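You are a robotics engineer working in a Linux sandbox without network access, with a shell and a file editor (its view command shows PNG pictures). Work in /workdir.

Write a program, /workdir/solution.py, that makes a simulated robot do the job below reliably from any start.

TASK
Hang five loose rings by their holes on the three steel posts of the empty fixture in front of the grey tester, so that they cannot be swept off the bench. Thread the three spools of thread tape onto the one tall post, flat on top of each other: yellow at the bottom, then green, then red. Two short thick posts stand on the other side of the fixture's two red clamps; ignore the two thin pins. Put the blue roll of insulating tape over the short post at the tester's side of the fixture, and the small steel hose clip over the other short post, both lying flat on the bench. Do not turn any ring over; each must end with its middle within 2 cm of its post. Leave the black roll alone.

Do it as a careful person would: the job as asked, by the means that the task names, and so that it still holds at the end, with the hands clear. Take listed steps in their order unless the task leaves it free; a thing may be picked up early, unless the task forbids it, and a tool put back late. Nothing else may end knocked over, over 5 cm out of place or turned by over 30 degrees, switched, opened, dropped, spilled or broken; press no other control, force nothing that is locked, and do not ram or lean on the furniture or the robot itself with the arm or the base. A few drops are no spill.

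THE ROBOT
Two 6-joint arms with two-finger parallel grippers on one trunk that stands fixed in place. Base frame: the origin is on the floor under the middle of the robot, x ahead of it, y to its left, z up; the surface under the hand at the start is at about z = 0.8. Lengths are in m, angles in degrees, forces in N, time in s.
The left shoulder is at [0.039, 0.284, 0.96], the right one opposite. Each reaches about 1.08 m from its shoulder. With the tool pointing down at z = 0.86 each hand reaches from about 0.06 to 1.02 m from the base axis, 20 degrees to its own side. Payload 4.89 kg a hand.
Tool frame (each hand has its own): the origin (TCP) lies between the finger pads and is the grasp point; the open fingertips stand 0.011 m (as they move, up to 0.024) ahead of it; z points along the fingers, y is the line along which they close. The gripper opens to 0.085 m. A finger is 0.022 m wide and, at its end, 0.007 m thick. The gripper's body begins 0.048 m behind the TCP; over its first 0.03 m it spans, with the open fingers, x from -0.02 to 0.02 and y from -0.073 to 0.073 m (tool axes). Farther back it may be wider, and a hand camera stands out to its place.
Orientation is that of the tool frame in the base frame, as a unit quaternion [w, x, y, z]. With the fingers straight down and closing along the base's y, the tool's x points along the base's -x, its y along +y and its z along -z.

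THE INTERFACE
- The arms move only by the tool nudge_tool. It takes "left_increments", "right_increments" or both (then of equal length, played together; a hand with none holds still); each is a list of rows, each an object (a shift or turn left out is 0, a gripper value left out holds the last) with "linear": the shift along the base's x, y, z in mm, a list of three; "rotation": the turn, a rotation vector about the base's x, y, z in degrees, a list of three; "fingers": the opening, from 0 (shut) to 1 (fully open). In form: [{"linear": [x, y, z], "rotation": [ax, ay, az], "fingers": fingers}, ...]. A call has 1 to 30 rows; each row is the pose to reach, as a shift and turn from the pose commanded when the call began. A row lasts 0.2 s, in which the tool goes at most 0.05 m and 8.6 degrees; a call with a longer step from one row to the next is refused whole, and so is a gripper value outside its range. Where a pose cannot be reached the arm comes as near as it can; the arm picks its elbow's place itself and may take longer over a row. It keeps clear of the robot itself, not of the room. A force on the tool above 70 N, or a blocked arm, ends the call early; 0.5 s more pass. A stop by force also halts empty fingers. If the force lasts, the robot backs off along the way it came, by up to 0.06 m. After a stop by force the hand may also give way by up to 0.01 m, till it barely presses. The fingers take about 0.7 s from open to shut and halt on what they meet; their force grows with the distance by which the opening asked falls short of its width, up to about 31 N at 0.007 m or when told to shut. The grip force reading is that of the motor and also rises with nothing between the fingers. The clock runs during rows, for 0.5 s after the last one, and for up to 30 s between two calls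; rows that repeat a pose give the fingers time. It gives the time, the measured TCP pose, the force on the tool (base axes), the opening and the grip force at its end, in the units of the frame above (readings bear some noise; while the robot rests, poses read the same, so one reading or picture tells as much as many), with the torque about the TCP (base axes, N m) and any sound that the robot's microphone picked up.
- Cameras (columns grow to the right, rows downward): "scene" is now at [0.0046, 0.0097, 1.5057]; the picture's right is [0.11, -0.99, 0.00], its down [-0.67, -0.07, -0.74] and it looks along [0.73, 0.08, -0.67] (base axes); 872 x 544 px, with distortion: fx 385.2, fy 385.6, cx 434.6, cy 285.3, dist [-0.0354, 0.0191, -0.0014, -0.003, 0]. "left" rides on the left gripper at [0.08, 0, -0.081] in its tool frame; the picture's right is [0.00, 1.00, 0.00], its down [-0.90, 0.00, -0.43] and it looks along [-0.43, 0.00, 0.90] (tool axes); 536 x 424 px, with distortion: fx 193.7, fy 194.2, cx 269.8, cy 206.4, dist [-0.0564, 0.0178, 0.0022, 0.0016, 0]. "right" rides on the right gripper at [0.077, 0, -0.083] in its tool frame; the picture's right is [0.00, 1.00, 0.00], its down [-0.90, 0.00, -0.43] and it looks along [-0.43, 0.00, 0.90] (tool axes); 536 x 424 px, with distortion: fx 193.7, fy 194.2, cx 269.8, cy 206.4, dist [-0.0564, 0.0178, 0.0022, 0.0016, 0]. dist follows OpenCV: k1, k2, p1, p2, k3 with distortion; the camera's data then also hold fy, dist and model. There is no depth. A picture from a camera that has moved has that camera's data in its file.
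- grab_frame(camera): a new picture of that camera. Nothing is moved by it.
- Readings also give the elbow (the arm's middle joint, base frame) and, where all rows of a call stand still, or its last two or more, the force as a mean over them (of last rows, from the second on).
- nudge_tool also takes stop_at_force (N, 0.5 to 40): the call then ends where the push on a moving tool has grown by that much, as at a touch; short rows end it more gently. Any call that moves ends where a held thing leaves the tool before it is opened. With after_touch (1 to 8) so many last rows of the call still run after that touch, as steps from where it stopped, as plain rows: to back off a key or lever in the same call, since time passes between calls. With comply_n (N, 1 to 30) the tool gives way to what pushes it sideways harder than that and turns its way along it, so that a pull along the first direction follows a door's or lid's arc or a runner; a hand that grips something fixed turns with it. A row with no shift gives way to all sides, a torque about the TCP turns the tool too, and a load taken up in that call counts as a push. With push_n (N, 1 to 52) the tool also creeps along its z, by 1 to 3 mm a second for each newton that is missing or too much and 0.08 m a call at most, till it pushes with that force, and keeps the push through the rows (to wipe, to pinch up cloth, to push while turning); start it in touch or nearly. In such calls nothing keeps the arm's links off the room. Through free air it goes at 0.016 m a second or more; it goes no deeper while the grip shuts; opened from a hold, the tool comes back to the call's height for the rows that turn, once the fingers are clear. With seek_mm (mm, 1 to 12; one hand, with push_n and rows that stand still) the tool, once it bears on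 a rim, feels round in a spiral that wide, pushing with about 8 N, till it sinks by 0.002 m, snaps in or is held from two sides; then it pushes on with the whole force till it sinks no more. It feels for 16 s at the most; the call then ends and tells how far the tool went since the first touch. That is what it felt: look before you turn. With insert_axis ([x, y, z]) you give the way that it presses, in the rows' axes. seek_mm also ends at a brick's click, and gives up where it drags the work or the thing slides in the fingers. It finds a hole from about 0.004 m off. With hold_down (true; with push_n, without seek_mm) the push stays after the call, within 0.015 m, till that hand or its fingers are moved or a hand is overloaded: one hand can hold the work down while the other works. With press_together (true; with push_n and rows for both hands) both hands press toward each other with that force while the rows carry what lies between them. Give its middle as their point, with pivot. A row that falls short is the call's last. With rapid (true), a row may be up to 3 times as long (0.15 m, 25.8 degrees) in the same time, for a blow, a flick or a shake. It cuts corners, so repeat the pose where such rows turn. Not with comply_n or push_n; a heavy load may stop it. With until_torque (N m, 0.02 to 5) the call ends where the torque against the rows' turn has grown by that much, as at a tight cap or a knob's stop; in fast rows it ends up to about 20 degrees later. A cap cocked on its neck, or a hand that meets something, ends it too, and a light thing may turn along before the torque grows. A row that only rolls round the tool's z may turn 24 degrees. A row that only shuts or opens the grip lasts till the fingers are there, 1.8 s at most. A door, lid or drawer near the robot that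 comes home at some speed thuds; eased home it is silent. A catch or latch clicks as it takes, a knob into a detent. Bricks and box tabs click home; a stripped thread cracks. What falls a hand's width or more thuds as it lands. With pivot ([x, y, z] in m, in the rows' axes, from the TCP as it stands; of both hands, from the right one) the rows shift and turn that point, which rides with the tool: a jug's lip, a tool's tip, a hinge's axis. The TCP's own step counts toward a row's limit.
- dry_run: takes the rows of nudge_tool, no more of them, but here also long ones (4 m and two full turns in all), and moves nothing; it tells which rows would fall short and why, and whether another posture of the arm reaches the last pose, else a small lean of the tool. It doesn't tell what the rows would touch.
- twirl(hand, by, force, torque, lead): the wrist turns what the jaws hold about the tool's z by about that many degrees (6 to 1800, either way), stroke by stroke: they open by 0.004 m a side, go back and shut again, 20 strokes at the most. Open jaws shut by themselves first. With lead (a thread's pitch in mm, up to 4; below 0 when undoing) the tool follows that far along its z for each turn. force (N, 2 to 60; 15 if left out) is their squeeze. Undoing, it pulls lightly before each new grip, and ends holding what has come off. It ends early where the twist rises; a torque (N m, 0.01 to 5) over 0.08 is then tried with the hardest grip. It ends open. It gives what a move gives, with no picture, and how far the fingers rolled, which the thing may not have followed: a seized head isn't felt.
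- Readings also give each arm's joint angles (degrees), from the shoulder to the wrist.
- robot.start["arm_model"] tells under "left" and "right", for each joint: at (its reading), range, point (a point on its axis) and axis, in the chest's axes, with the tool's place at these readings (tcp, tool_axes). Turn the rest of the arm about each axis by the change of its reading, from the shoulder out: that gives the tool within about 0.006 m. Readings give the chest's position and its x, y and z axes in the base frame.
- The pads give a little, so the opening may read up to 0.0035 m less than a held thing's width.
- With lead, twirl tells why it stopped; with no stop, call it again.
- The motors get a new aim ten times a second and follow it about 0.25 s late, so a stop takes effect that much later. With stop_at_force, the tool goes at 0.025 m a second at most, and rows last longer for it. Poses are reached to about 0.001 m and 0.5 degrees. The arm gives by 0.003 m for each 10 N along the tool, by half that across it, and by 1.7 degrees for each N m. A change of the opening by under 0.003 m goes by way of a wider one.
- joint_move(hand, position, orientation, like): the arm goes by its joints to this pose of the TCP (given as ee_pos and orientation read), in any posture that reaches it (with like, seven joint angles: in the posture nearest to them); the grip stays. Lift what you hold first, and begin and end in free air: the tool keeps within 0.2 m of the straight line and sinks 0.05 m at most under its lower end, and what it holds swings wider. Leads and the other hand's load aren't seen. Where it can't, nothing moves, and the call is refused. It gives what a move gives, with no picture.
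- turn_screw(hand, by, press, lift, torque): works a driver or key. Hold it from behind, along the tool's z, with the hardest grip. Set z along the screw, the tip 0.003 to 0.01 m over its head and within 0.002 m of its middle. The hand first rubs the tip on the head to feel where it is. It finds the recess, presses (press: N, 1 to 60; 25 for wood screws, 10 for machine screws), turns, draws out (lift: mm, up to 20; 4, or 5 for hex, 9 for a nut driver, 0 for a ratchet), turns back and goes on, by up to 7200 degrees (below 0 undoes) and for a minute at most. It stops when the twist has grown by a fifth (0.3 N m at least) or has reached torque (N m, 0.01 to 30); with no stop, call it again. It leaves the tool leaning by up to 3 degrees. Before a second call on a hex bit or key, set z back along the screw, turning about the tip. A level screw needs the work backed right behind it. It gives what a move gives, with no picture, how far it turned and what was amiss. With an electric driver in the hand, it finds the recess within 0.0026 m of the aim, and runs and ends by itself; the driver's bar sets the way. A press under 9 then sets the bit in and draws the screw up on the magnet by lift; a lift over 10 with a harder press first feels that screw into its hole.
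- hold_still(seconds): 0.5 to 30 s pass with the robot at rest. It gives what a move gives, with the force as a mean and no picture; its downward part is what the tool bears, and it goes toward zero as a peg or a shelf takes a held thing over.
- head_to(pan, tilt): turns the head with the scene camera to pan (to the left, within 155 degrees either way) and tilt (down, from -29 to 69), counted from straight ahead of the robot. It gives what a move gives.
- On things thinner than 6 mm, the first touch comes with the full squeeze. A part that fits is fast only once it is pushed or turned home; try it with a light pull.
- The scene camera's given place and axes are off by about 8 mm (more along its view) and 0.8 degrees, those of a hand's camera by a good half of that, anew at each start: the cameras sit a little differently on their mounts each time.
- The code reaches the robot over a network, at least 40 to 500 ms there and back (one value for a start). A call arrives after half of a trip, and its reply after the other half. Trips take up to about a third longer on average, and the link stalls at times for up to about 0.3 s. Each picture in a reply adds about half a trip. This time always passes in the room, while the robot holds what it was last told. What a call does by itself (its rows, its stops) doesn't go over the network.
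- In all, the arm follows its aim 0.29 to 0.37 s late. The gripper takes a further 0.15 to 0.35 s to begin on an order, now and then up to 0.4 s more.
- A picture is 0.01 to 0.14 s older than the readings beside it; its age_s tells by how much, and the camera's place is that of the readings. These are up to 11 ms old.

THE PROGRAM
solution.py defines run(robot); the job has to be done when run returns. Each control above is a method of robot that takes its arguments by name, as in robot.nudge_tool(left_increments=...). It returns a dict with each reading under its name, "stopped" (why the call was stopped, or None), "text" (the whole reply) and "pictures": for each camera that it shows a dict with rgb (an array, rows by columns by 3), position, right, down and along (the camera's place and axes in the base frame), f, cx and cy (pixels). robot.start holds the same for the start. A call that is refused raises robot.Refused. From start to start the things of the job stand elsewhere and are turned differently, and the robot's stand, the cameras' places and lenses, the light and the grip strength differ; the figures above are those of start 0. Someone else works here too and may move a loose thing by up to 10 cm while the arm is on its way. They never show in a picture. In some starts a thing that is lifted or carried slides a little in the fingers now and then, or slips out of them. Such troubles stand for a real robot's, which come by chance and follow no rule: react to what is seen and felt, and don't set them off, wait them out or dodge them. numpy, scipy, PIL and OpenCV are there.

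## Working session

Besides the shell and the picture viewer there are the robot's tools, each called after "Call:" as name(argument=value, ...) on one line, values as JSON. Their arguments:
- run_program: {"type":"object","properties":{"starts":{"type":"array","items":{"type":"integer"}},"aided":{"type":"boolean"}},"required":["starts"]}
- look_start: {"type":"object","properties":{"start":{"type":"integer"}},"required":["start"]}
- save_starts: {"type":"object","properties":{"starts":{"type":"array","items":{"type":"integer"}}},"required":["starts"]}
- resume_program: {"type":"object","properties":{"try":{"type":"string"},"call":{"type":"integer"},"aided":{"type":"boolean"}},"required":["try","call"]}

Start 0 reads:
t: 0.0
left_ee_pos: [0.5836, 0.2043, 1.0404]
left_orientation: [0.0, 0.0, 1.0, 0.0]
left_ft_force: [-0.2, 0.6, -0.5]
left_ft_torque: [0.0, -0.01, -0.03]
left_finger_gap: 0.0853
left_grasp_force: 0.1
left_joint angles: [8.7, 9.5, 0.0, 94.7, 104.3, 90.0, 8.7]
left_elbow: [0.1322, 0.3995, 1.3775]
right_ee_pos: [0.5303, -0.1818, 1.0807]
right_orientation: [0.0, 0.0, 1.0, 0.0]
right_ft_force: [0.3, -0.4, 0.1]
right_ft_torque: [0.01, 0.05, 0.02]
right_finger_gap: 0.085
right_grasp_force: 0.1
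right_joint angles: [12.1, 3.1, 0.0, 96.0, 99.0, 90.0, 12.1]
right_elbow: [0.0781, -0.4091, 1.3853]
chest position: [-0.0, -0.0, 0.96]
chest axes: [[1.0, 0.0, 0.0], [0.0, 1.0, 0.0], [0.0, 0.0, 1.0]]
head pan, tilt: [6.1, 42.4]
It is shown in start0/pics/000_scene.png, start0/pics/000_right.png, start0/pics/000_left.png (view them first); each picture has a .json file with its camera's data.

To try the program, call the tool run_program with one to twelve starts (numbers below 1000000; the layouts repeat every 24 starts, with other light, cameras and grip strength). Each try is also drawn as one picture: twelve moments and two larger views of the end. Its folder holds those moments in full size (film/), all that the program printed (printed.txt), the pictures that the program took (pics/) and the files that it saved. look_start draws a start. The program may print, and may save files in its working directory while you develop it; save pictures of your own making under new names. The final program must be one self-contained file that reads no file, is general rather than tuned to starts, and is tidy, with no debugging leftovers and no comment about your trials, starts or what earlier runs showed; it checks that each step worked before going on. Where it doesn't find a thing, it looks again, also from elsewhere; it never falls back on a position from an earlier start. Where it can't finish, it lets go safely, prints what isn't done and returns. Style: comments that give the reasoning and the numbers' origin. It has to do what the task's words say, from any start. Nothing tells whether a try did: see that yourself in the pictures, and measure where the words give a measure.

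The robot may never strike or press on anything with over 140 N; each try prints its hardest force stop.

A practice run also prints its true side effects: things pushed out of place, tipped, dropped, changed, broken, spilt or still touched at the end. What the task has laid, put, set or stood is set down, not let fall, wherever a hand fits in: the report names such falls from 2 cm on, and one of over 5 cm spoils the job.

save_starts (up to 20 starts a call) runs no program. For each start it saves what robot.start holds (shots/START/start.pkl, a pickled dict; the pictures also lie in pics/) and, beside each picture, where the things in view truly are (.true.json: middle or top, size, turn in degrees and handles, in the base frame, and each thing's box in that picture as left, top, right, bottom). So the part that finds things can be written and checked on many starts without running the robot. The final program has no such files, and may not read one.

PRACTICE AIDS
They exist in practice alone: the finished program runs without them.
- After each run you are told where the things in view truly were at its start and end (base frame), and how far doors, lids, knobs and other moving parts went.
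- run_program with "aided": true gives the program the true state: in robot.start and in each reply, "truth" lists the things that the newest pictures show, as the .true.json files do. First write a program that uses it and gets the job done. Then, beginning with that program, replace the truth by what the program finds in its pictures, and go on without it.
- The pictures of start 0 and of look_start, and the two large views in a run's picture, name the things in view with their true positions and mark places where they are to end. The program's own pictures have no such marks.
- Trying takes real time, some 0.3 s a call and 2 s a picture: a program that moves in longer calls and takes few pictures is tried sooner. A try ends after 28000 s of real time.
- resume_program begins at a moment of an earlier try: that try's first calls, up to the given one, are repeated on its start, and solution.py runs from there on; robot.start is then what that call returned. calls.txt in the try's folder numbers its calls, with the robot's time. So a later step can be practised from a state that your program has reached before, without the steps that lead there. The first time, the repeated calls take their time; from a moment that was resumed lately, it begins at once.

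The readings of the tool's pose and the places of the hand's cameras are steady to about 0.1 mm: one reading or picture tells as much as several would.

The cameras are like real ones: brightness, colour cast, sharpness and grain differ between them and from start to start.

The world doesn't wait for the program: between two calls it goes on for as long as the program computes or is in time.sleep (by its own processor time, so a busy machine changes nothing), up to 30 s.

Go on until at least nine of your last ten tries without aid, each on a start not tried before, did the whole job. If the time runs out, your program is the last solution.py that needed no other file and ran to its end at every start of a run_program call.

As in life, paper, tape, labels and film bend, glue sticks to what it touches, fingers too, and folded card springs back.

```bash
cd /workdir; ls -laR . | head -50; cat start0/pics/*.json; nproc; free -g; python -V; pip list 2>/dev/null
```

```text
.:
total 16
drwxr-xr-x  4 agent agent 4096 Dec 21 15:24 .
drwxr-xr-x 22 root  root  4096 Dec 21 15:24 ..
drwxr-xr-x  2 agent agent 4096 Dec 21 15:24 pics
drwxr-xr-x  3 agent agent 4096 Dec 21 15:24 start0

./pics:
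total 8
drwxr-xr-x 2 agent agent 4096 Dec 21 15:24 .
drwxr-xr-x 4 agent agent 4096 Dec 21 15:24 ..

./start0:
total 12
drwxr-xr-x 3 agent agent 4096 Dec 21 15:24 .
drwxr-xr-x 4 agent agent 4096 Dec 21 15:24 ..
drwxr-xr-x 2 agent agent 4096 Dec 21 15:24 pics

./start0/pics:
total 1256
drwxr-xr-x 2 agent agent   4096 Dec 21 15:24 .
drwxr-xr-x 3 agent agent   4096 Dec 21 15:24 ..
-rw-r--r-- 1 agent agent    273 Jan  1  1970 000_left.json
-rw-r--r-- 1 agent agent 312490 Jan  1  1970 000_left.png
-rw-r--r-- 1 agent agent    276 Jan  1  1970 000_right.json
-rw-r--r-- 1 agent agent 323375 Jan  1  1970 000_right.png
-rw-r--r-- 1 agent agent    277 Jan  1  1970 000_scene.json
-rw-r--r-- 1 agent agent 625703 Jan  1  1970 000_scene.png
{"position": [0.5037, 0.2041, 1.1227], "right": [-0.001, 1.0, -0.001], "down": [0.9024, 0.0013, 0.4309], "along": [0.4309, -0.0004, -0.9024], "f": 193.7, "cx": 269.8, "cy": 206.4, "fy": 194.2, "dist": [-0.0564, 0.0178, 0.0022, 0.0016, 0], "model": "radial", "age_s": 0.038}{"position": [0.4539, -0.1815, 1.1627], "right": [-0.0007, 1.0, -0.0005], "down": [0.9024, 0.0008, 0.4309], "along": [0.4309, -0.0001, -0.9024], "f": 193.7, "cx": 269.8, "cy": 206.4, "fy": 194.2, "dist": [-0.0564, 0.0178, 0.0022, 0.0016, 0], "model": "radial", "age_s": 0.029}{"position": [0.0046, 0.0097, 1.5057], "right": [0.1064, -0.9943, 0.0], "down": [-0.6705, -0.0718, -0.7385], "along": [0.7343, 0.0786, -0.6743], "f": 385.2, "cx": 434.6, "cy": 285.3, "fy": 385.6, "dist": [-0.0354, 0.0191, -0.0014, -0.003, 0], "model": "radial", "age_s": 0.047}2
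               total        used        free      shared  buff/cache   available
Mem:               3           0           3           0           0           3
Swap:              0           0           0
Python 3.13.15
```

View /workdir/start0/pics/000_scene.png

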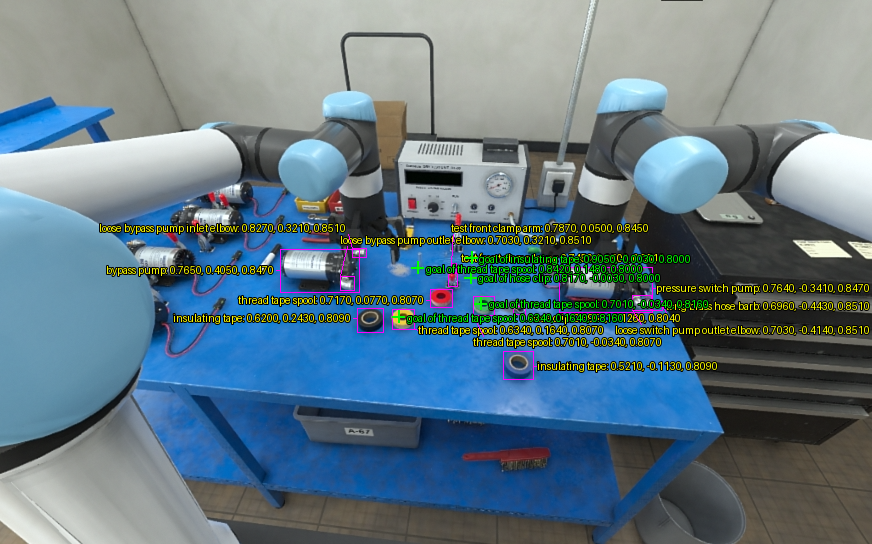

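View /workdir/start0/pics/000_right.png

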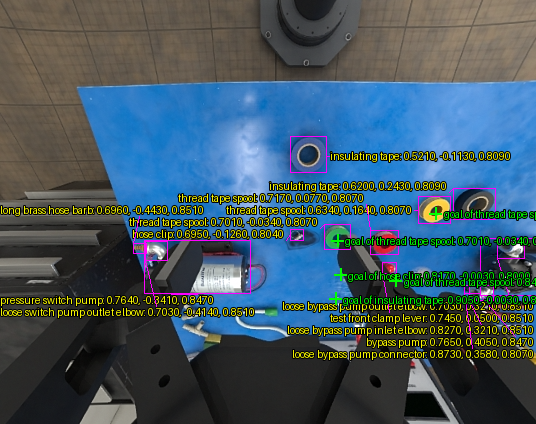

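View /workdir/start0/pics/000_left.png

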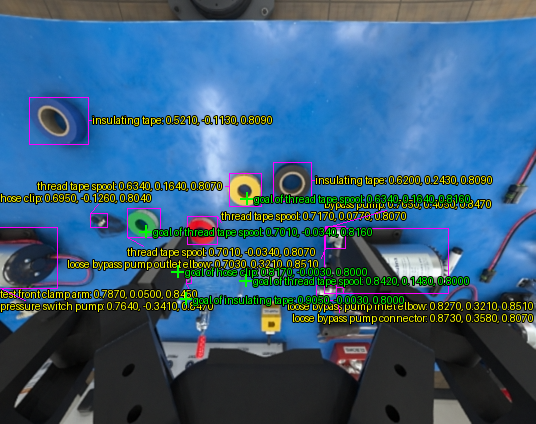

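Call:
save_starts(starts=[0,1,2,3,4,5,6,7,8,9,10,11])

```text
shots/0: start.pkl, pics/000_scene.true.json, pics/000_right.true.json, pics/000_left.true.json
shots/1: start.pkl, pics/000_scene.true.json, pics/000_right.true.json, pics/000_left.true.json
shots/2: start.pkl, pics/000_scene.true.json, pics/000_right.true.json, pics/000_left.true.json
shots/3: start.pkl, pics/000_scene.true.json, pics/000_right.true.json, pics/000_left.true.json
shots/4: start.pkl, pics/000_scene.true.json, pics/000_right.true.json, pics/000_left.true.json
shots/5: start.pkl, pics/000_scene.true.json, pics/000_right.true.json, pics/000_left.true.json
shots/6: start.pkl, pics/000_scene.true.json, pics/000_right.true.json, pics/000_left.true.json
shots/7: start.pkl, pics/000_scene.true.json, pics/000_right.true.json, pics/000_left.true.json
shots/8: start.pkl, pics/000_scene.true.json, pics/000_right.true.json, pics/000_left.true.json
shots/9: start.pkl, pics/000_scene.true.json, pics/000_right.true.json, pics/000_left.true.json
shots/10: start.pkl, pics/000_scene.true.json, pics/000_right.true.json, pics/000_left.true.json
shots/11: start.pkl, pics/000_scene.true.json, pics/000_right.true.json, pics/000_left.true.json
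```

```bash
cd /workdir; ls -R shots | head -40; ls pics | head; python -c "import cv2, scipy, numpy; print(cv2.__version__, scipy.__version__, numpy.__version__)"
```

```text
shots:
0
1
10
11
2
3
4
5
6
7
8
9

shots/0:
pics
start.pkl

shots/0/pics:
000_left.json
000_left.png
000_left.true.json
000_right.json
000_right.png
000_right.true.json
000_scene.json
000_scene.png
000_scene.true.json

shots/1:
pics
start.pkl

shots/1/pics:
000_left.json
000_left.png
000_left.true.json
000_right.json
000_right.png
000_right.true.json
4.12.0 1.16.1 2.3.5
```

Call:
save_starts(starts=[12,13,14,15,16,17,18,19,20,21,22,23])

```text
shots/12: start.pkl, pics/000_scene.true.json, pics/000_right.true.json, pics/000_left.true.json
shots/13: start.pkl, pics/000_scene.true.json, pics/000_right.true.json, pics/000_left.true.json
shots/14: start.pkl, pics/000_scene.true.json, pics/000_right.true.json, pics/000_left.true.json
shots/15: start.pkl, pics/000_scene.true.json, pics/000_right.true.json, pics/000_left.true.json
shots/16: start.pkl, pics/000_scene.true.json, pics/000_right.true.json, pics/000_left.true.json
shots/17: start.pkl, pics/000_scene.true.json, pics/000_right.true.json, pics/000_left.true.json
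shots/18: start.pkl, pics/000_scene.true.json, pics/000_right.true.json, pics/000_left.true.json
shots/19: start.pkl, pics/000_scene.true.json, pics/000_right.true.json, pics/000_left.true.json
shots/20: start.pkl, pics/000_scene.true.json, pics/000_right.true.json, pics/000_left.true.json
shots/21: start.pkl, pics/000_scene.true.json, pics/000_right.true.json, pics/000_left.true.json
shots/22: start.pkl, pics/000_scene.true.json, pics/000_right.true.json, pics/000_left.true.json
shots/23: start.pkl, pics/000_scene.true.json, pics/000_right.true.json, pics/000_left.true.json
```

```bash
cd /workdir; cat shots/0/pics/000_scene.true.json; echo; python -c "
import pickle
d=pickle.load(open('shots/0/start.pkl','rb'))
for k,v in d.items():
    if k=='pictures':
        for c,p in v.items(): print(c,{a:(b if a!='rgb' else b.shape) for a,b in p.items()})
    else: print(k,repr(v))
"
```

```text
{"time_s": 0.0, "things": [{"name": "hose clip", "centre": [0.695, -0.126, 0.804], "size": [0.026, 0.021, 0.009], "yaw": 37.0, "tilt": 0, "foot_top_z": [0.8, 0.809], "box": [513, 306, 525, 314]}, {"name": "blue bench top", "top": [0.96, 0.07, 0.8], "size": [1.12, 0.58], "yaw": -90.0}, {"name": "insulating tape", "centre": [0.521, -0.113, 0.809], "size": [0.062, 0.062, 0.019], "yaw": 59.0, "tilt": 0, "foot_top_z": [0.8, 0.819], "box": [503, 351, 533, 379]}, {"name": "thread tape spool", "centre": [0.634, 0.164, 0.807], "size": [0.054, 0.054, 0.015], "yaw": 113.0, "tilt": 0, "foot_top_z": [0.8, 0.815], "box": [392, 309, 414, 329]}, {"name": "thread tape spool", "centre": [0.701, -0.034, 0.807], "size": [0.054, 0.054, 0.015], "yaw": -154.0, "tilt": 0, "foot_top_z": [0.8, 0.815], "box": [473, 296, 494, 315]}, {"name": "thread tape spool", "centre": [0.717, 0.077, 0.807], "size": [0.054, 0.054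, 0.015], "yaw": 125.0, "tilt": 0, "foot_top_z": [0.8, 0.815], "box": [430, 289, 452, 307]}, {"name": "insulating tape", "centre": [0.62, 0.243, 0.809], "size": [0.062, 0.062, 0.019], "yaw": -90.0, "tilt": 0, "foot_top_z": [0.8, 0.819], "box": [357, 308, 383, 332]}, {"name": "loose bypass pump outlet elbow", "centre": [0.703, 0.321, 0.851], "moves": "turns", "axis": [1.0, 0.0, 0.0], "pivot": [0.696, 0.327, 0.851], "now": 0.0, "shut_open": [0.0, -90.0], "box": [340, 276, 354, 290]}, {"name": "test front clamp lever", "centre": [0.745, 0.05, 0.851], "handles": [[0.73, 0.05, 0.874]], "moves": "turns", "axis": [0.0, -1.0, 0.0], "pivot": [0.771, 0.05, 0.812], "now": 42.0, "shut_open": [0.0, 42.0], "box": [448, 272, 457, 286]}, {"name": "test front clamp arm", "centre": [0.787, 0.05, 0.845], "moves": "turns", "axis": [0.0, -1.0, 0.0], "pivot": [0.784, 0.05, 0.824], "now": 80.0, "shut_open": [0.0, 80.0], "box": [451, 263, 456, 273]}, {"name": "loose bypass pump inlet elbow", "centre": [0.827, 0.321, 0.851], "moves": "turns", "axis": [1.0, 0.0, 0.0], "pivot": [0.834, 0.327, 0.851], "now": 0.0, "shut_open": [0.0, -90.0], "box": [352, 248, 366, 257]}, {"name": "bypass pump", "centre": [0.765, 0.405, 0.847], "size": [0.196, 0.104, 0.095], "yaw": -90.0, "tilt": 0, "foot_top_z": [0.8, 0.895], "box": [280, 249, 359, 292]}, {"name": "pressure switch pump", "centre": [0.764, -0.341, 0.847], "size": [0.217, 0.106, 0.095], "yaw": -90.0, "tilt": 0, "foot_top_z": [0.8, 0.895], "box": [559, 267, 652, 312]}, {"name": "loose switch pump outlet elbow", "centre": [0.703, -0.414, 0.851], "moves": "turns", "axis": [1.0, 0.0, 0.0], "pivot": [0.696, -0.408, 0.851], "now": 0.0, "shut_open": [0.0, -90.0], "box": [632, 295, 651, 310]}, {"name": "long brass hose barb", "centre": [0.696, -0.443, 0.851],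 "size": [0.021, 0.018, 0.037], "yaw": 90.0, "tilt": 90, "foot_top_z": [0.84, 0.861], "box": [650, 301, 662, 310]}, {"name": "loose bypass pump connector", "centre": [0.873, 0.358, 0.807], "size": [0.015, 0.019, 0.036], "yaw": -86.0, "tilt": 90, "foot_top_z": [0.8, 0.815]}]}
stopped None
text 't: 0.0\nleft_ee_pos: [0.5836, 0.2043, 1.0404]\nleft_orientation: [0.0, 0.0, 1.0, 0.0]\nleft_ft_force: [-0.2, 0.6, -0.5]\nleft_ft_torque: [0.0, -0.01, -0.03]\nleft_finger_gap: 0.0853\nleft_grasp_force: 0.1\nleft_joint angles: [8.7, 9.5, 0.0, 94.7, 104.3, 90.0, 8.7]\nleft_elbow: [0.1322, 0.3995, 1.3775]\nright_ee_pos: [0.5303, -0.1818, 1.0807]\nright_orientation: [0.0, 0.0, 1.0, 0.0]\nright_ft_force: [0.3, -0.4, 0.1]\nright_ft_torque: [0.01, 0.05, 0.02]\nright_finger_gap: 0.085\nright_grasp_force: 0.1\nright_joint angles: [12.1, 3.1, 0.0, 96.0, 99.0, 90.0, 12.1]\nright_elbow: [0.0781, -0.4091, 1.3853]\nchest position: [-0.0, -0.0, 0.96]\nchest axes: [[1.0, 0.0, 0.0], [0.0, 1.0, 0.0], [0.0, 0.0, 1.0]]\nhead pan, tilt: [6.1, 42.4]'
t 0.0
left_ee_pos [0.5836, 0.2043, 1.0404]
left_orientation [0.0, 0.0, 1.0, 0.0]
left_ft_force [-0.2, 0.6, -0.5]
left_ft_torque [0.0, -0.01, -0.03]
left_finger_gap 0.0853
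left_grasp_force 0.1
left_joint angles [8.7, 9.5, 0.0, 94.7, 104.3, 90.0, 8.7]
left_elbow [0.1322, 0.3995, 1.3775]
right_ee_pos [0.5303, -0.1818, 1.0807]
right_orientation [0.0, 0.0, 1.0, 0.0]
right_ft_force [0.3, -0.4, 0.1]
right_ft_torque [0.01, 0.05, 0.02]
right_finger_gap 0.085
right_grasp_force 0.1
right_joint angles [12.1, 3.1, 0.0, 96.0, 99.0, 90.0, 12.1]
right_elbow [0.0781, -0.4091, 1.3853]
chest position [-0.0, -0.0, 0.96]
chest axes [[1.0, 0.0, 0.0], [0.0, 1.0, 0.0], [0.0, 0.0, 1.0]]
head pan, tilt [6.1, 42.4]
scene {'position': array([0.0046, 0.0097, 1.5057]), 'right': array([ 0.1064, -0.9943,  0.    ]), 'down': array([-0.6705, -0.0718, -0.7385]), 'along': array([ 0.7343,  0.0786, -0.6743]), 'f': 385.2, 'cx': 434.6, 'cy': 285.3, 'fy': 385.6, 'dist': array([-0.0354,  0.0191, -0.0014, -0.003 ,  0.    ]), 'model': 'radial', 'age_s': 0.047, 'rgb': (544, 872, 3)}
right {'position': array([ 0.4539, -0.1815,  1.1627]), 'right': array([-7.e-04,  1.e+00, -5.e-04]), 'down': array([9.024e-01, 8.000e-04, 4.309e-01]), 'along': array([ 4.309e-01, -1.000e-04, -9.024e-01]), 'f': 193.7, 'cx': 269.8, 'cy': 206.4, 'fy': 194.2, 'dist': array([-0.0564,  0.0178,  0.0022,  0.0016,  0.    ]), 'model': 'radial', 'age_s': 0.029, 'rgb': (424, 536, 3)}
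left {'position': array([0.5037, 0.2041, 1.1227]), 'right': array([-0.001,  1.   , -0.001]), 'down': array([0.9024, 0.0013, 0.4309]), 'along': array([ 4.309e-01, -4.000e-04, -9.024e-01]), 'f': 193.7, 'cx': 269.8, 'cy': 206.4, 'fy': 194.2, 'dist': array([-0.0564,  0.0178,  0.0022,  0.0016,  0.    ]), 'model': 'radial', 'age_s': 0.038, 'rgb': (424, 536, 3)}
arm_model {'left': {'at': [8.7, 9.53, 0.0, 94.74, 104.28, 89.98, 8.71], 'range': [[-170.0, 170.0], [-95.0, 112.0], [0.0, 0.0], [2.0, 164.0], [-66.0, 273.0], [-170.0, 170.0], [-175.0, 175.0]], 'point': [[0.06, 0.42, 0.0], [0.0391, 0.2836, 0.0], [0.0391, 0.2836, 0.0], [0.1285, 0.4024, 0.4191], [0.504, 0.3449, 0.3225], [0.4848, 0.2194, 0.3225], [0.5837, 0.2042, 0.2225]], 'axis': [[0.0, 0.0, -1.0], [0.1513, 0.9885, 0.0], [0.0, 0.0, 0.0], [0.1513, 0.9885, 0.0], [-0.1513, -0.9885, 0.0], [0.9885, -0.1513, 0.0002], [-0.0002, 0.0003, 1.0]], 'slides': [False, False, False, False, False, False, False], 'tcp': [0.5837, 0.2042, 0.0805], 'tool_axes': [[-1.0, -0.0002, -0.0002], [-0.0002, 1.0, -0.0003], [0.0002, -0.0003, -1.0]]}, 'right': {'at': [12.15, 3.07, 0.0, 95.97, 99.04, 89.99, 12.14], 'range': [[-170.0, 170.0], [-95.0, 112.0], [0.0, 0.0], [2.0, 164.0], [-66.0, 273.0], [-170.0, 170.0], [-175.0, 175.0]], 'point': [[0.06, -0.42, 0.0], [0.031, -0.2851, 0.0], [0.031, -0.2851, 0.0], [0.0808, -0.4084, 0.4244], [0.4592, -0.3269, 0.3628], [0.4325, -0.2028, 0.3628], [0.5303, -0.1817, 0.2628]], 'axis': [[0.0, 0.0, 1.0], [-0.2104, 0.9776, 0.0], [0.0, 0.0, 0.0], [-0.2104, 0.9776, 0.0], [0.2104, -0.9776, 0.0], [-0.9776, -0.2104, 0.0001], [-0.0001, 0.0001, -1.0]], 'slides': [False, False, False, False, False, False, False], 'tcp': [0.5303, -0.1817, 0.1207], 'tool_axes': [[-1.0, 0.0, 0.0001], [0.0, 1.0, 0.0001], [-0.0001, 0.0001, -1.0]]}}
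```

View /workdir/shots/0/pics/000_scene.png

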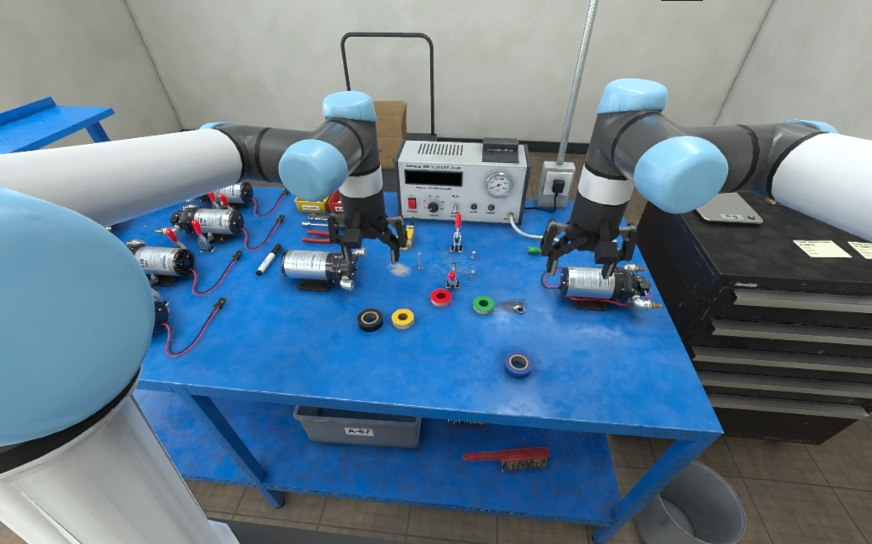

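```bash
cd /workdir; mkdir -p v; python -c "
import cv2,numpy as np
im=cv2.imread('shots/0/pics/000_scene.png')
cv2.imwrite('v/a.png',cv2.resize(im[200:390,340:560],None,fx=5,fy=5,interpolation=cv2.INTER_CUBIC))
for k in range(2):
    ims=[cv2.imread(f'shots/{s}/pics/000_scene.png')[150:430,220:680] for s in range(12*k,12*k+12)]
    for i,a in enumerate(ims): cv2.putText(a,str(12*k+i),(5,20),0,0.7,(0,255,255),2)
    cv2.imwrite(f'v/m{k}.png',np.vstack([np.hstack(ims[i*3:i*3+3]) for i in range(4)]))
"
python - <<'E'
import json,pickle
for s in range(24):
    th=[]
    for c in ['scene','left','right']:
        th+=json.load(open(f'/workdir/shots/{s}/pics/000_{c}.true.json'))['things']
    seen=set(); out=[]
    for t in th:
        if any(k in t['name'] for k in ['tape','clip','clamp lever','bench top']):
            key=(t['name'],tuple(t.get('centre',t.get('top'))))
            if key in seen: continue
            seen.add(key); out.append(f"{t['name'][:10]}{key[1][:3] if 'top' in t else key[1][:2]}"+(str(t['yaw']) if 'top' in t else ''))
    d=pickle.load(open(f'/workdir/shots/{s}/start.pkl','rb'))
    print(s,' '.join(sorted(out)).replace(', ',','),d['chest position'])
E
```

```text
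0 blue bench(0.96,0.07,0.8)-90.0 hose clip(0.695,-0.126) insulating(0.521,-0.113) insulating(0.62,0.243) test front(0.745,0.05) thread tap(0.634,0.164) thread tap(0.701,-0.034) thread tap(0.717,0.077) [-0.0, -0.0, 0.96]
1 blue bench(0.96,0.07,0.8)-90.0 hose clip(0.666,-0.147) insulating(0.552,-0.273) insulating(0.62,0.15) test front(0.745,0.05) thread tap(0.498,-0.106) thread tap(0.554,0.025) thread tap(0.681,-0.025) [-0.0001, -0.0001, 0.9601]
2 blue bench(0.91,0.12,0.8)-90.0 hose clip(0.635,-0.148) insulating(0.549,-0.114) insulating(0.57,0.184) test front(0.695,0.1) thread tap(0.442,-0.065) thread tap(0.508,0.097) thread tap(0.645,-0.003) [-0.0001, 0.0001, 0.96]
3 blue bench(0.91,0.07,0.8)-90.0 hose clip(0.68,-0.053) insulating(0.526,-0.116) insulating(0.57,0.314) test front(0.695,0.05) thread tap(0.434,0.195) thread tap(0.543,0.074) thread tap(0.63,0.106) [-0.0002, 0.0001, 0.9599]
4 blue bench(0.86,0.12,0.8)-90.0 hose clip(0.615,0.021) insulating(0.437,0.005) insulating(0.564,0.26) test front(0.645,0.1) thread tap(0.512,0.18) thread tap(0.544,0.05) thread tap(0.634,0.1) [0.0, 0.0001, 0.9599]
5 blue bench(0.96,0.07,0.8)-90.0 hose clip(0.716,-0.05) insulating(0.62,0.351) insulating(0.641,-0.018) test front(0.745,0.05) thread tap(0.528,0.08) thread tap(0.575,0.198) thread tap(0.7,0.127) [0.0001, 0.0001, 0.9602]
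6 blue bench(0.86,0.02,0.8)-90.0 hose clip(0.471,-0.122) insulating(0.39,0.16) insulating(0.439,-0.198) test front(0.645,0.0) thread tap(0.35,0.06) thread tap(0.37,-0.073) thread tap(0.46,0.0) [-0.0002, -0.0001, 0.96]
7 blue bench(0.91,0.07,0.8)-90.0 hose clip(0.514,-0.072) insulating(0.414,-0.153) test front(0.695,0.05) thread tap(0.412,0.081) thread tap(0.43,-0.009) thread tap(0.613,0.027) [-0.0002, -0.0001, 0.96]
8 blue bench(0.86,0.07,0.8)-90.0 hose clip(0.619,0.007) insulating(0.506,-0.077) insulating(0.52,0.307) thread tap(0.428,0.109) thread tap(0.514,0.225) thread tap(0.607,0.175) [0.0001, 0.0001, 0.9599]
9 blue bench(0.91,0.07,0.8)-90.0 hose clip(0.62,-0.081) insulating(0.57,0.142) insulating(0.589,-0.268) test front(0.695,0.05) thread tap(0.427,0.003) thread tap(0.508,-0.071) thread tap(0.64,-0.018) [-0.0002, -0.0002, 0.9599]
10 blue bench(0.96,0.02,0.8)-90.0 hose clip(0.563,-0.122) insulating(0.482,0.16) insulating(0.502,-0.269) test front(0.745,0.0) thread tap(0.442,-0.056) thread tap(0.478,0.031) thread tap(0.552,0.0) [0.0001, -0.0, 0.96]
11 blue bench(0.91,0.07,0.8)-90.0 hose clip(0.719,-0.044) insulating(0.532,-0.117) insulating(0.57,0.16) test front(0.695,0.05) thread tap(0.503,0.072) thread tap(0.616,-0.085) thread tap(0.673,0.023) [0.0001, -0.0001, 0.96]
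12 blue bench(0.86,0.12,0.8)-90.0 hose clip(0.572,0.03) insulating(0.469,-0.119) thread tap(0.394,0.161) thread tap(0.422,0.03) thread tap(0.561,0.13) [-0.0, -0.0001, 0.96]
13 blue bench(0.86,0.12,0.8)-90.0 hose clip(0.65,0.056) insulating(0.52,0.383) insulating(0.547,-0.004) test front(0.645,0.1) thread tap(0.421,0.286) thread tap(0.429,0.167) thread tap(0.569,0.268) [-0.0, 0.0001, 0.9601]
14 blue bench(0.91,0.02,0.8)-90.0 hose clip(0.672,-0.071) insulating(0.57,0.19) insulating(0.577,-0.199) test front(0.695,0.0) thread tap(0.449,0.041) thread tap(0.466,-0.102) thread tap(0.637,0.003) [-0.0, -0.0001, 0.9601]
15 blue bench(0.86,0.07,0.8)-90.0 hose clip(0.586,0.025) insulating(0.494,-0.087) insulating(0.52,0.347) test front(0.645,0.05) thread tap(0.394,0.112) thread tap(0.437,0.217) thread tap(0.58,0.165) [0.0002, -0.0, 0.96]
16 blue bench(0.91,0.12,0.8)-90.0 hose clip(0.791,-0.114) insulating(0.57,0.206) insulating(0.587,-0.14) test front(0.695,0.1) thread tap(0.499,-0.034) thread tap(0.519,0.093) thread tap(0.694,0.036) [0.0, -0.0002, 0.9601]
17 blue bench(0.96,0.07,0.8)-90.0 hose clip(0.762,-0.062) insulating(0.62,0.153) insulating(0.641,-0.182) test front(0.745,0.05) thread tap(0.494,0.095) thread tap(0.614,-0.076) thread tap(0.69,-0.007) [0.0, -0.0, 0.96]
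18 blue bench(0.91,0.02,0.8)-90.0 hose clip(0.617,-0.128) insulating(0.545,-0.139) insulating(0.57,0.268) test front(0.695,0.0) thread tap(0.496,-0.021) thread tap(0.507,0.143) thread tap(0.624,0.046) [-0.0, 0.0001, 0.9602]
19 blue bench(0.91,0.02,0.8)-90.0 hose clip(0.611,-0.008) insulating(0.475,0.16) insulating(0.516,-0.163) test front(0.695,0.0) thread tap(0.38,-0.042) thread tap(0.381,0.104) thread tap(0.545,0.0) [-0.0, -0.0, 0.9601]
20 blue bench(0.86,0.02,0.8)-90.0 hose clip(0.602,-0.16) insulating(0.413,-0.238) test front(0.645,0.0) thread tap(0.347,-0.112) thread tap(0.423,0.032) thread tap(0.498,0.0) [0.0002, 0.0001, 0.9599]
21 blue bench(0.86,0.07,0.8)-90.0 hose clip(0.617,-0.178) insulating(0.452,-0.235) insulating(0.52,0.143) test front(0.645,0.05) thread tap(0.403,0.07) thread tap(0.463,-0.082) thread tap(0.587,-0.045) [0.0, 0.0001, 0.9599]
22 blue bench(0.91,0.07,0.8)-90.0 hose clip(0.637,-0.17) insulating(0.499,-0.193) insulating(0.57,0.136) test front(0.695,0.05) thread tap(0.433,-0.068) thread tap(0.437,0.036) thread tap(0.628,0.0) [0.0001, 0.0001, 0.9601]
23 blue bench(0.91,0.07,0.8)-90.0 hose clip(0.692,-0.202) insulating(0.568,-0.288) insulating(0.57,0.112) test front(0.695,0.05) thread tap(0.454,-0.149) thread tap(0.509,-0.017) thread tap(0.64,-0.048) [-0.0001, -0.0, 0.9601]
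```

View /workdir/v/a.png

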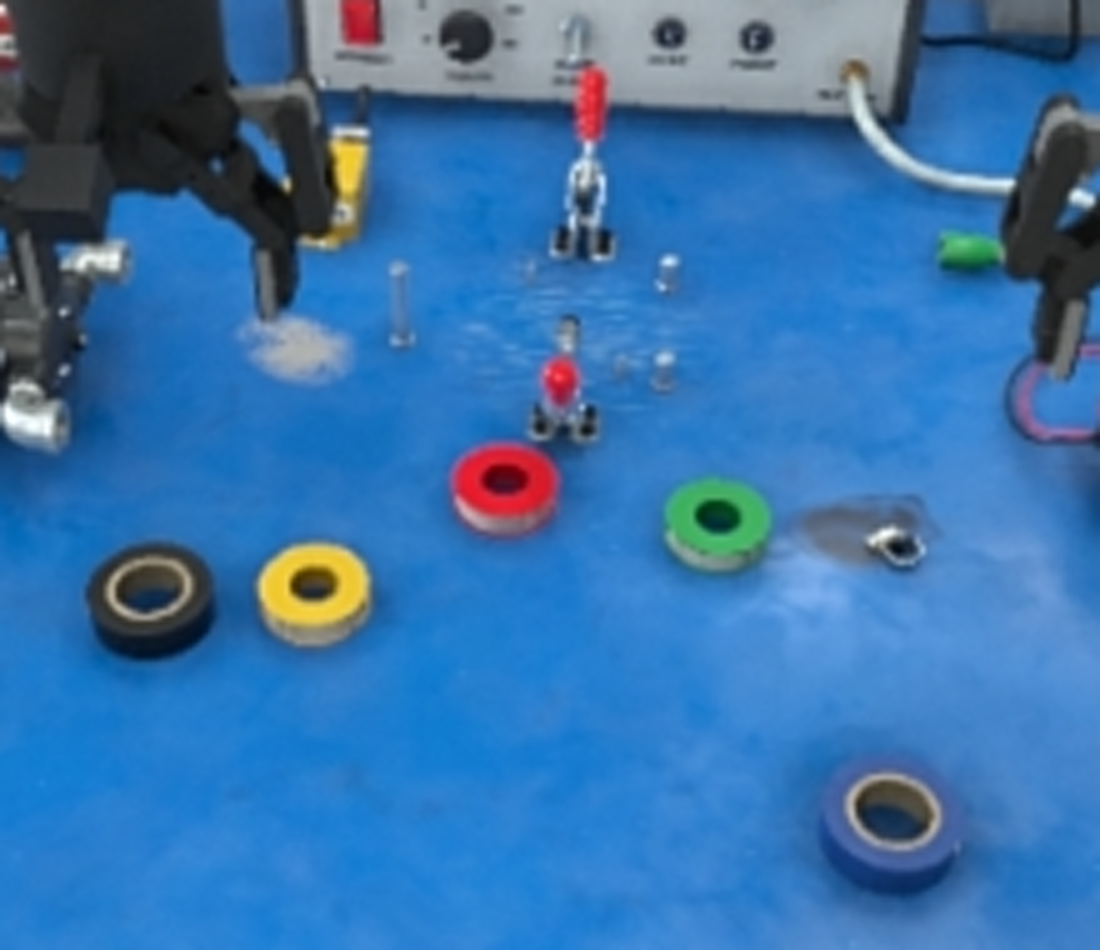

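View /workdir/v/m0.png

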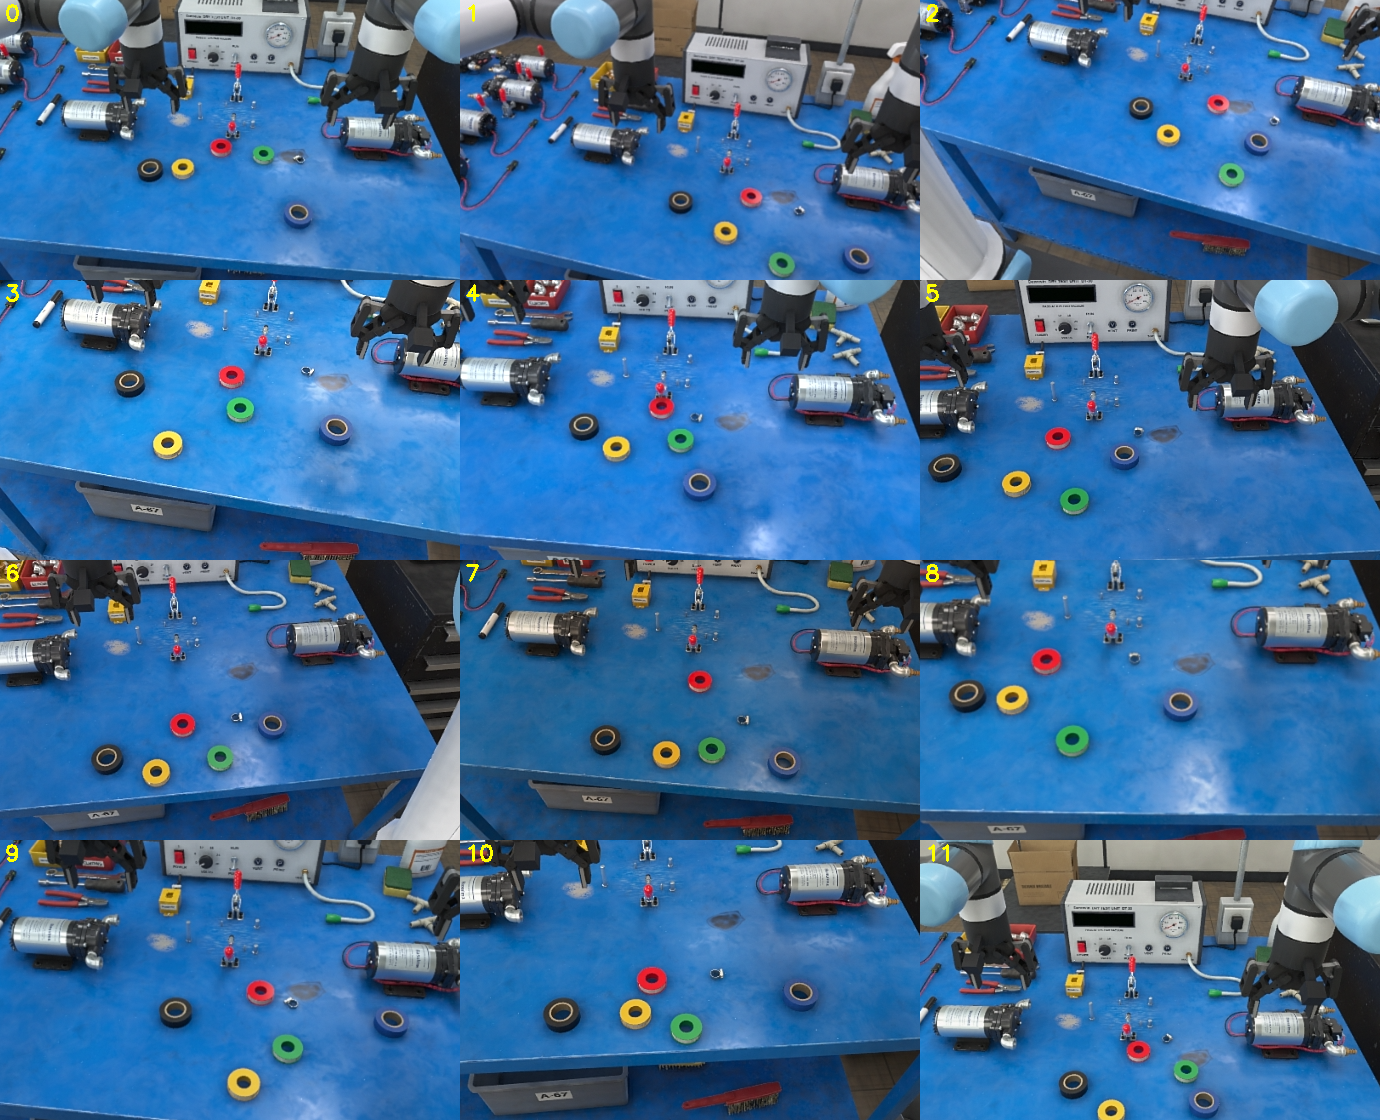

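View /workdir/v/m1.png

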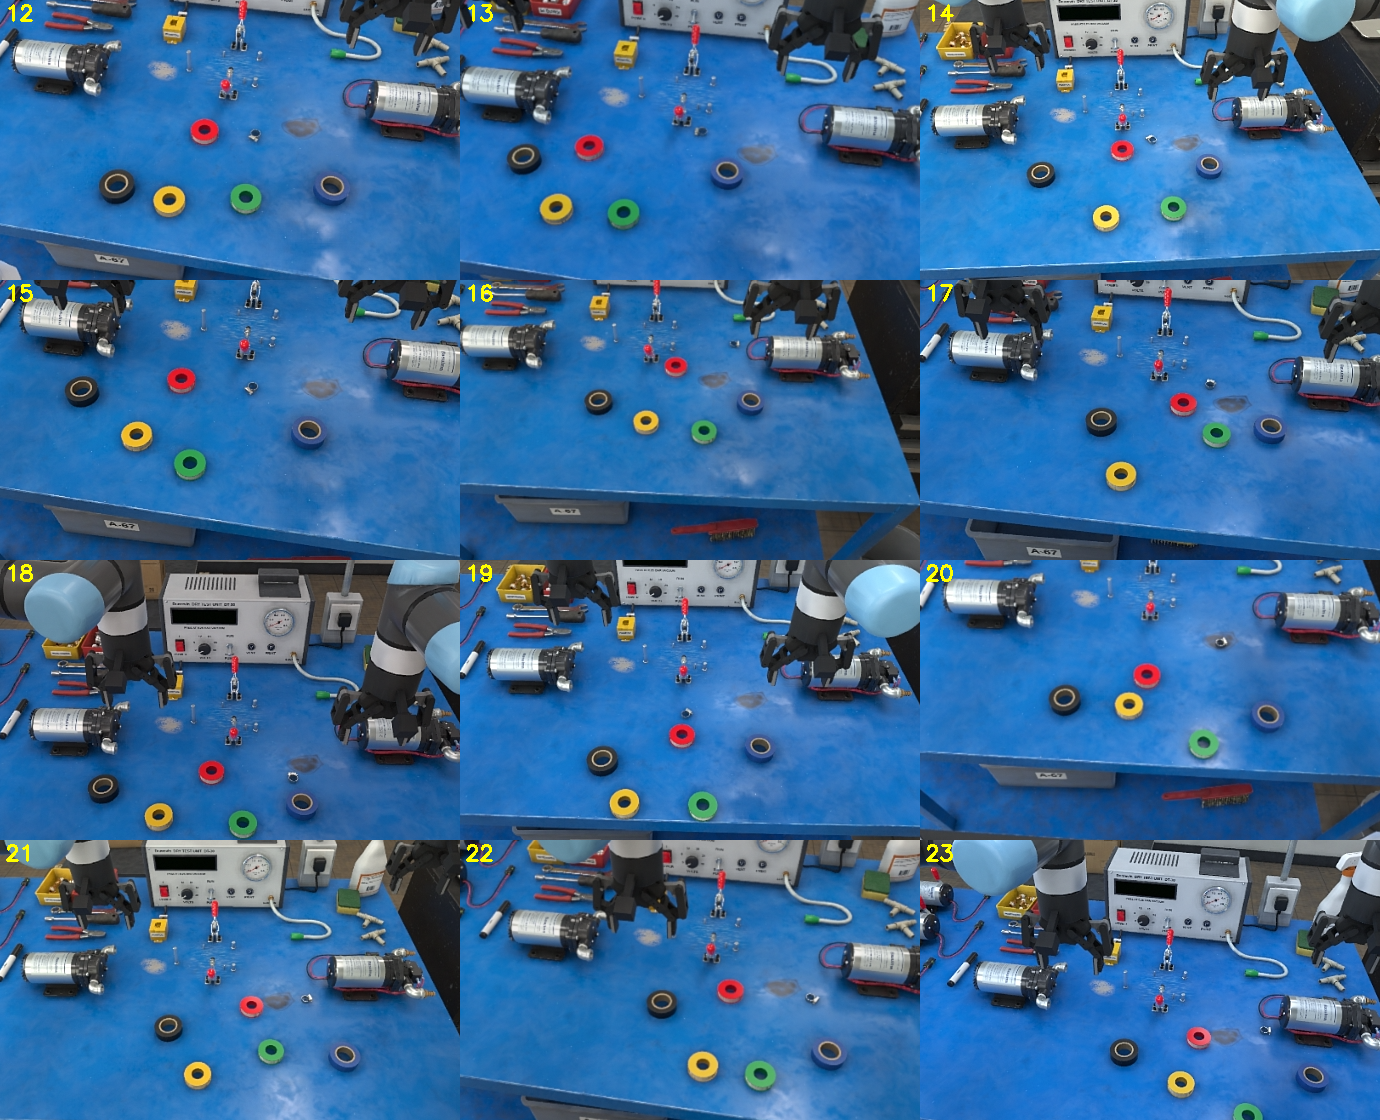

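```bash
cd /workdir; cat > solution.py <<'E'
import numpy as np, pickle, time
from scipy.spatial.transform import Rotation as Rot
def quat(q): return Rot.from_quat([q[1],q[2],q[3],q[0]])
DOWN=Rot.from_quat([0,1,0,0])
def ori(yaw,lean=0): return Rot.from_euler('z',yaw,degrees=True)*Rot.from_euler('y',-lean,degrees=True)*DOWN
def run(robot):
    last=[robot.start]; log=[]
    def go(h,p,R,f=None):
        p0=np.array(last[0][h+'_ee_pos']); R0=quat(last[0][h+'_orientation'])
        d=(np.array(p)-p0)*1000; rv=(R*R0.inv()).as_rotvec(degrees=True)
        n=int(max(np.linalg.norm(d)/30,np.linalg.norm(rv)/7))+1
        rows=[{'linear':list(d*(i+1)/n),'rotation':list(rv*(i+1)/n)} for i in range(n)]
        if f is not None:
            for r in rows: r['fingers']=f
        rows+= [rows[-1]]*2
        r=robot.nudge_tool(**{h+'_increments':rows}); last[0]=r
        print(h,p,r['t'],r[h+'_ee_pos'],r[h+'_orientation'],r['stopped'],list(r['pictures']))
        log.append(r)
        return r
    r=go('left',[0.5,0.4,1.05],ori(0))
    print(r['text']); print(r.keys()); print(r.get('truth'))
    go('right',[0.75,-0.02,1.0],ori(0))
    go('right',[0.85,-0.02,0.97],ori(0))
    go('right',[0.87,-0.02,0.92],ori(0,10))
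    go('right',[0.84,-0.04,0.88],ori(60,15))
    go('right',[0.84,-0.04,0.88],ori(90,15),0.0)
    go('right',[0.84,-0.08,0.88],ori(90,15),0.5)
    go('right',[0.75,-0.1,0.95],ori(90,0),1)
    go('right',[0.70,-0.126,0.88],ori(0,0),1)
    go('right',[0.695,-0.126,0.83],ori(0,0),1)
    go('right',[0.695,-0.126,0.95],ori(0,0),1)
    print(robot.dry_run(right_increments=[{'linear':[210,123,-138]}]))
    go('right',[0.55,-0.35,1.0],ori(0,0),1)
    go('left',[0.80,0.148,1.0],ori(0))
    go('left',[0.842,0.148,0.9],ori(0))
    go('left',[0.842,0.17,0.9],ori(-70,15))
    go('left',[0.8,0.17,1.0],ori(0))
    r=robot.grab_frame(camera='left'); print(r.keys(), r['text'])
    pickle.dump(log,open('log.pkl','wb'))
E
```

```text
(no output)
```

Call:
run_program(starts=[0], aided=true)

```text
start 0: the program ran to its end; ended at 40 s after 18 calls; force stops 0; side effects: none; picture: runs/003_start0/film.png
truly, at the start (base frame, m): hose clip middle [0.695, -0.126, 0.804], turned 37.0 degrees; blue bench top top [0.96, 0.07, 0.8], turned -90.0 degrees; insulating tape middle [0.521, -0.113, 0.809], turned 59.0 degrees; thread tape spool middle [0.634, 0.164, 0.807], turned 113.0 degrees; thread tape spool middle [0.701, -0.034, 0.807], turned -154.0 degrees; thread tape spool middle [0.717, 0.077, 0.807], turned 125.0 degrees; insulating tape middle [0.62, 0.243, 0.809], turned -90.0 degrees; loose bypass pump outlet elbow middle [0.703, 0.321, 0.851], turned to 0.0 degrees (shut 0.0, open -90.0); test front clamp lever middle [0.745, 0.05, 0.851], turned to 42.0 degrees (shut 0.0, open 42.0); test front clamp arm middle [0.787, 0.05, 0.845], turned to 80.0 degrees (shut 0.0, open 80.0); loose bypass pump inlet elbow middle [0.827, 0.321, 0.851], turned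 to 0.0 degrees (shut 0.0, open -90.0); bypass pump middle [0.765, 0.405, 0.847], turned -90.0 degrees; pressure switch pump middle [0.764, -0.341, 0.847], turned -90.0 degrees; loose switch pump outlet elbow middle [0.703, -0.414, 0.851], turned to 0.0 degrees (shut 0.0, open -90.0); long brass hose barb middle [0.696, -0.443, 0.851], turned 90.0 degrees; loose bypass pump connector middle [0.873, 0.358, 0.807], turned -86.0 degrees
truly, at the end (base frame, m): hose clip middle [0.695, -0.126, 0.804], turned 37.0 degrees; blue bench top top [0.96, 0.07, 0.8], turned -90.0 degrees; insulating tape middle [0.521, -0.113, 0.809], turned 59.0 degrees; thread tape spool middle [0.634, 0.164, 0.807], turned 113.0 degrees; thread tape spool middle [0.701, -0.034, 0.807], turned -154.0 degrees; thread tape spool middle [0.717, 0.077, 0.807], turned 125.0 degrees; test front clamp arm middle [0.787, 0.05, 0.845], turned to 80.0 degrees (shut 0.0, open 80.0); test front clamp lever middle [0.745, 0.05, 0.851], turned to 42.0 degrees (shut 0.0, open 42.0); loose bypass pump inlet elbow middle [0.827, 0.321, 0.851], turned to 0.0 degrees (shut 0.0, open -90.0); loose switch pump outlet elbow middle [0.703, -0.414, 0.851], turned to 0.0 degrees (shut 0.0, open -90.0); long brass hose barb middle [0.696, -0.443, 0.851], turned 90.0 degrees; loose bypass pump outlet elbow middle [0.703, 0.321, 0.851], turned to 0.0 degrees (shut 0.0, open -90.0); test rear clamp arm middle [0.933, 0.05, 0.845], turned to 80.0 degrees (shut 0.0, open 80.0); test rear clamp lever middle [0.975, 0.05, 0.851], turned to 42.0 degrees (shut 0.0, open 42.0); pressure switch pump middle [0.764, -0.341, 0.847], turned -90.0 degrees; insulating tape middle [0.62, 0.243, 0.809], turned -90.0 degrees
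truly, parts that move: loose bypass pump outlet elbow turns from 0 (shut) to -90 (open) degrees: 0 at the start, 0 to 0 on the way, 0 at the end; test front clamp lever turns from 0 (shut) to 42 (open) degrees: 42 at the start, 42 to 42 on the way, 42 at the end; test front clamp arm turns from 0 (shut) to 80 (open) degrees: 80 at the start, 80 to 80 on the way, 80 at the end; loose bypass pump inlet elbow turns from 0 (shut) to -90 (open) degrees: 0 at the start, 0 to 0 on the way, 0 at the end; loose switch pump outlet elbow turns from 0 (shut) to -90 (open) degrees: 0 at the start, 0 to 0 on the way, 0 at the end; test rear clamp arm turns from 0 (shut) to 80 (open) degrees: 80 at the start, 80 to 80 on the way, 80 at the end; test rear clamp lever turns from 0 (shut) to 42 (open) degrees: 42 at the start, 42 to 42 on the way, 42 at the end; vent button slides from 0 (shut) to 2 (open) mm: -0 at the start, -0 to -0 on the way, -0 at the end
aw': -154.0, 'tilt': 0, 'foot_top_z': [0.8, 0.815]}, {'name': 'thread tape spool', 'centre': [0.717, 0.077, 0.807], 'size': [0.054, 0.054, 0.015], 'yaw': 125.0, 'tilt': 0, 'foot_top_z': [0.8, 0.815]}, {'name': 'test front clamp lever', 'centre': [0.745, 0.05, 0.851], 'handles': [[0.73, 0.05, 0.874]], 'moves': 'turns', 'axis': [0.0, -1.0, 0.0], 'pivot': [0.771, 0.05, 0.812], 'now': 42.0, 'shut_open': [0.0, 42.0]}, {'name': 'test front clamp arm', 'centre': [0.787, 0.05, 0.845], 'moves': 'turns', 'axis': [0.0, -1.0, 0.0], 'pivot': [0.784, 0.05, 0.824], 'now': 80.0, 'shut_open': [0.0, 80.0]}, {'name': 'black pump lead', 'centre': [0.842, -0.247, 0.806], 'corners': [[0.877, -0.359, 0.806], [0.816, -0.194, 0.802], [0.762, -0.224, 0.828], [0.877, -0.359, 0.806]], 'top_z': 0.828}, {'name': 'pressure switch pump', 'centre': [0.764, -0.341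, 0.847], 'size': [0.217, 0.106, 0.095], 'yaw': -90.0, 'tilt': 0, 'foot_top_z': [0.8, 0.895]}, {'name': 'red pump lead', 'centre': [0.839, -0.253, 0.806], 'corners': [[0.869, -0.359, 0.806], [0.819, -0.203, 0.802], [0.767, -0.224, 0.828], [0.869, -0.359, 0.806]], 'top_z': 0.828}, {'name': 'green suction coupling', 'centre': [0.945, -0.182, 0.811], 'size': [0.021, 0.021, 0.034], 'yaw': 4.0, 'tilt': 90, 'foot_top_z': [0.8, 0.821]}, {'name': 'loose bypass pump outlet elbow', 'centre': [0.703, 0.321, 0.851], 'moves': 'turns', 'axis': [1.0, 0.0, 0.0], 'pivot': [0.696, 0.327, 0.851], 'now': 0.0, 'shut_open': [0.0, -90.0]}, {'name': 'loose switch pump outlet elbow', 'centre': [0.703, -0.414, 0.851], 'moves': 'turns', 'axis': [1.0, 0.0, 0.0], 'pivot': [0.696, -0.408, 0.851], 'now': 0.0, 'shut_open': [0.0, -90.0]}, {'name': 'insulating tape', 'centre': [0.62, 0.243, 0.809], 'size': [0.062, 0.062, 0.019], 'yaw': -90.0, 'tilt': 0, 'foot_top_z': [0.8, 0.819]}, {'name': 'test rear clamp arm', 'centre': [0.933, 0.05, 0.845], 'moves': 'turns', 'axis': [0.0, 1.0, 0.0], 'pivot': [0.937, 0.05, 0.824], 'now': 80.0, 'shut_open': [0.0, 80.0]}], 'pictures': {}}
right [0.55, -0.35, 1.0] 27.6 [0.5484, -0.349, 1.0002] [0.002, -0.001, 1.0, -0.002] None []
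left [0.8, 0.148, 1.0] 31.4 [0.8012, 0.149, 1.0006] [0.0, 0.0, 1.0, 0.0] None []
left [0.842, 0.148, 0.9] 33.3 [0.8405, 0.1484, 0.9017] [0.0, 0.0, 1.0, 0.0] None []
left [0.842, 0.17, 0.9] 36.5 [0.8418, 0.1696, 0.8986] [0.109, 0.569, 0.812, -0.075] None []
left [0.8, 0.17, 1.0] 39.8 [0.8006, 0.1695, 1.0007] [-0.002, 0.0, 1.0, 0.0] None []
dict_keys(['stopped', 'text', 'taken', 'truth', 'pictures']) taken
```

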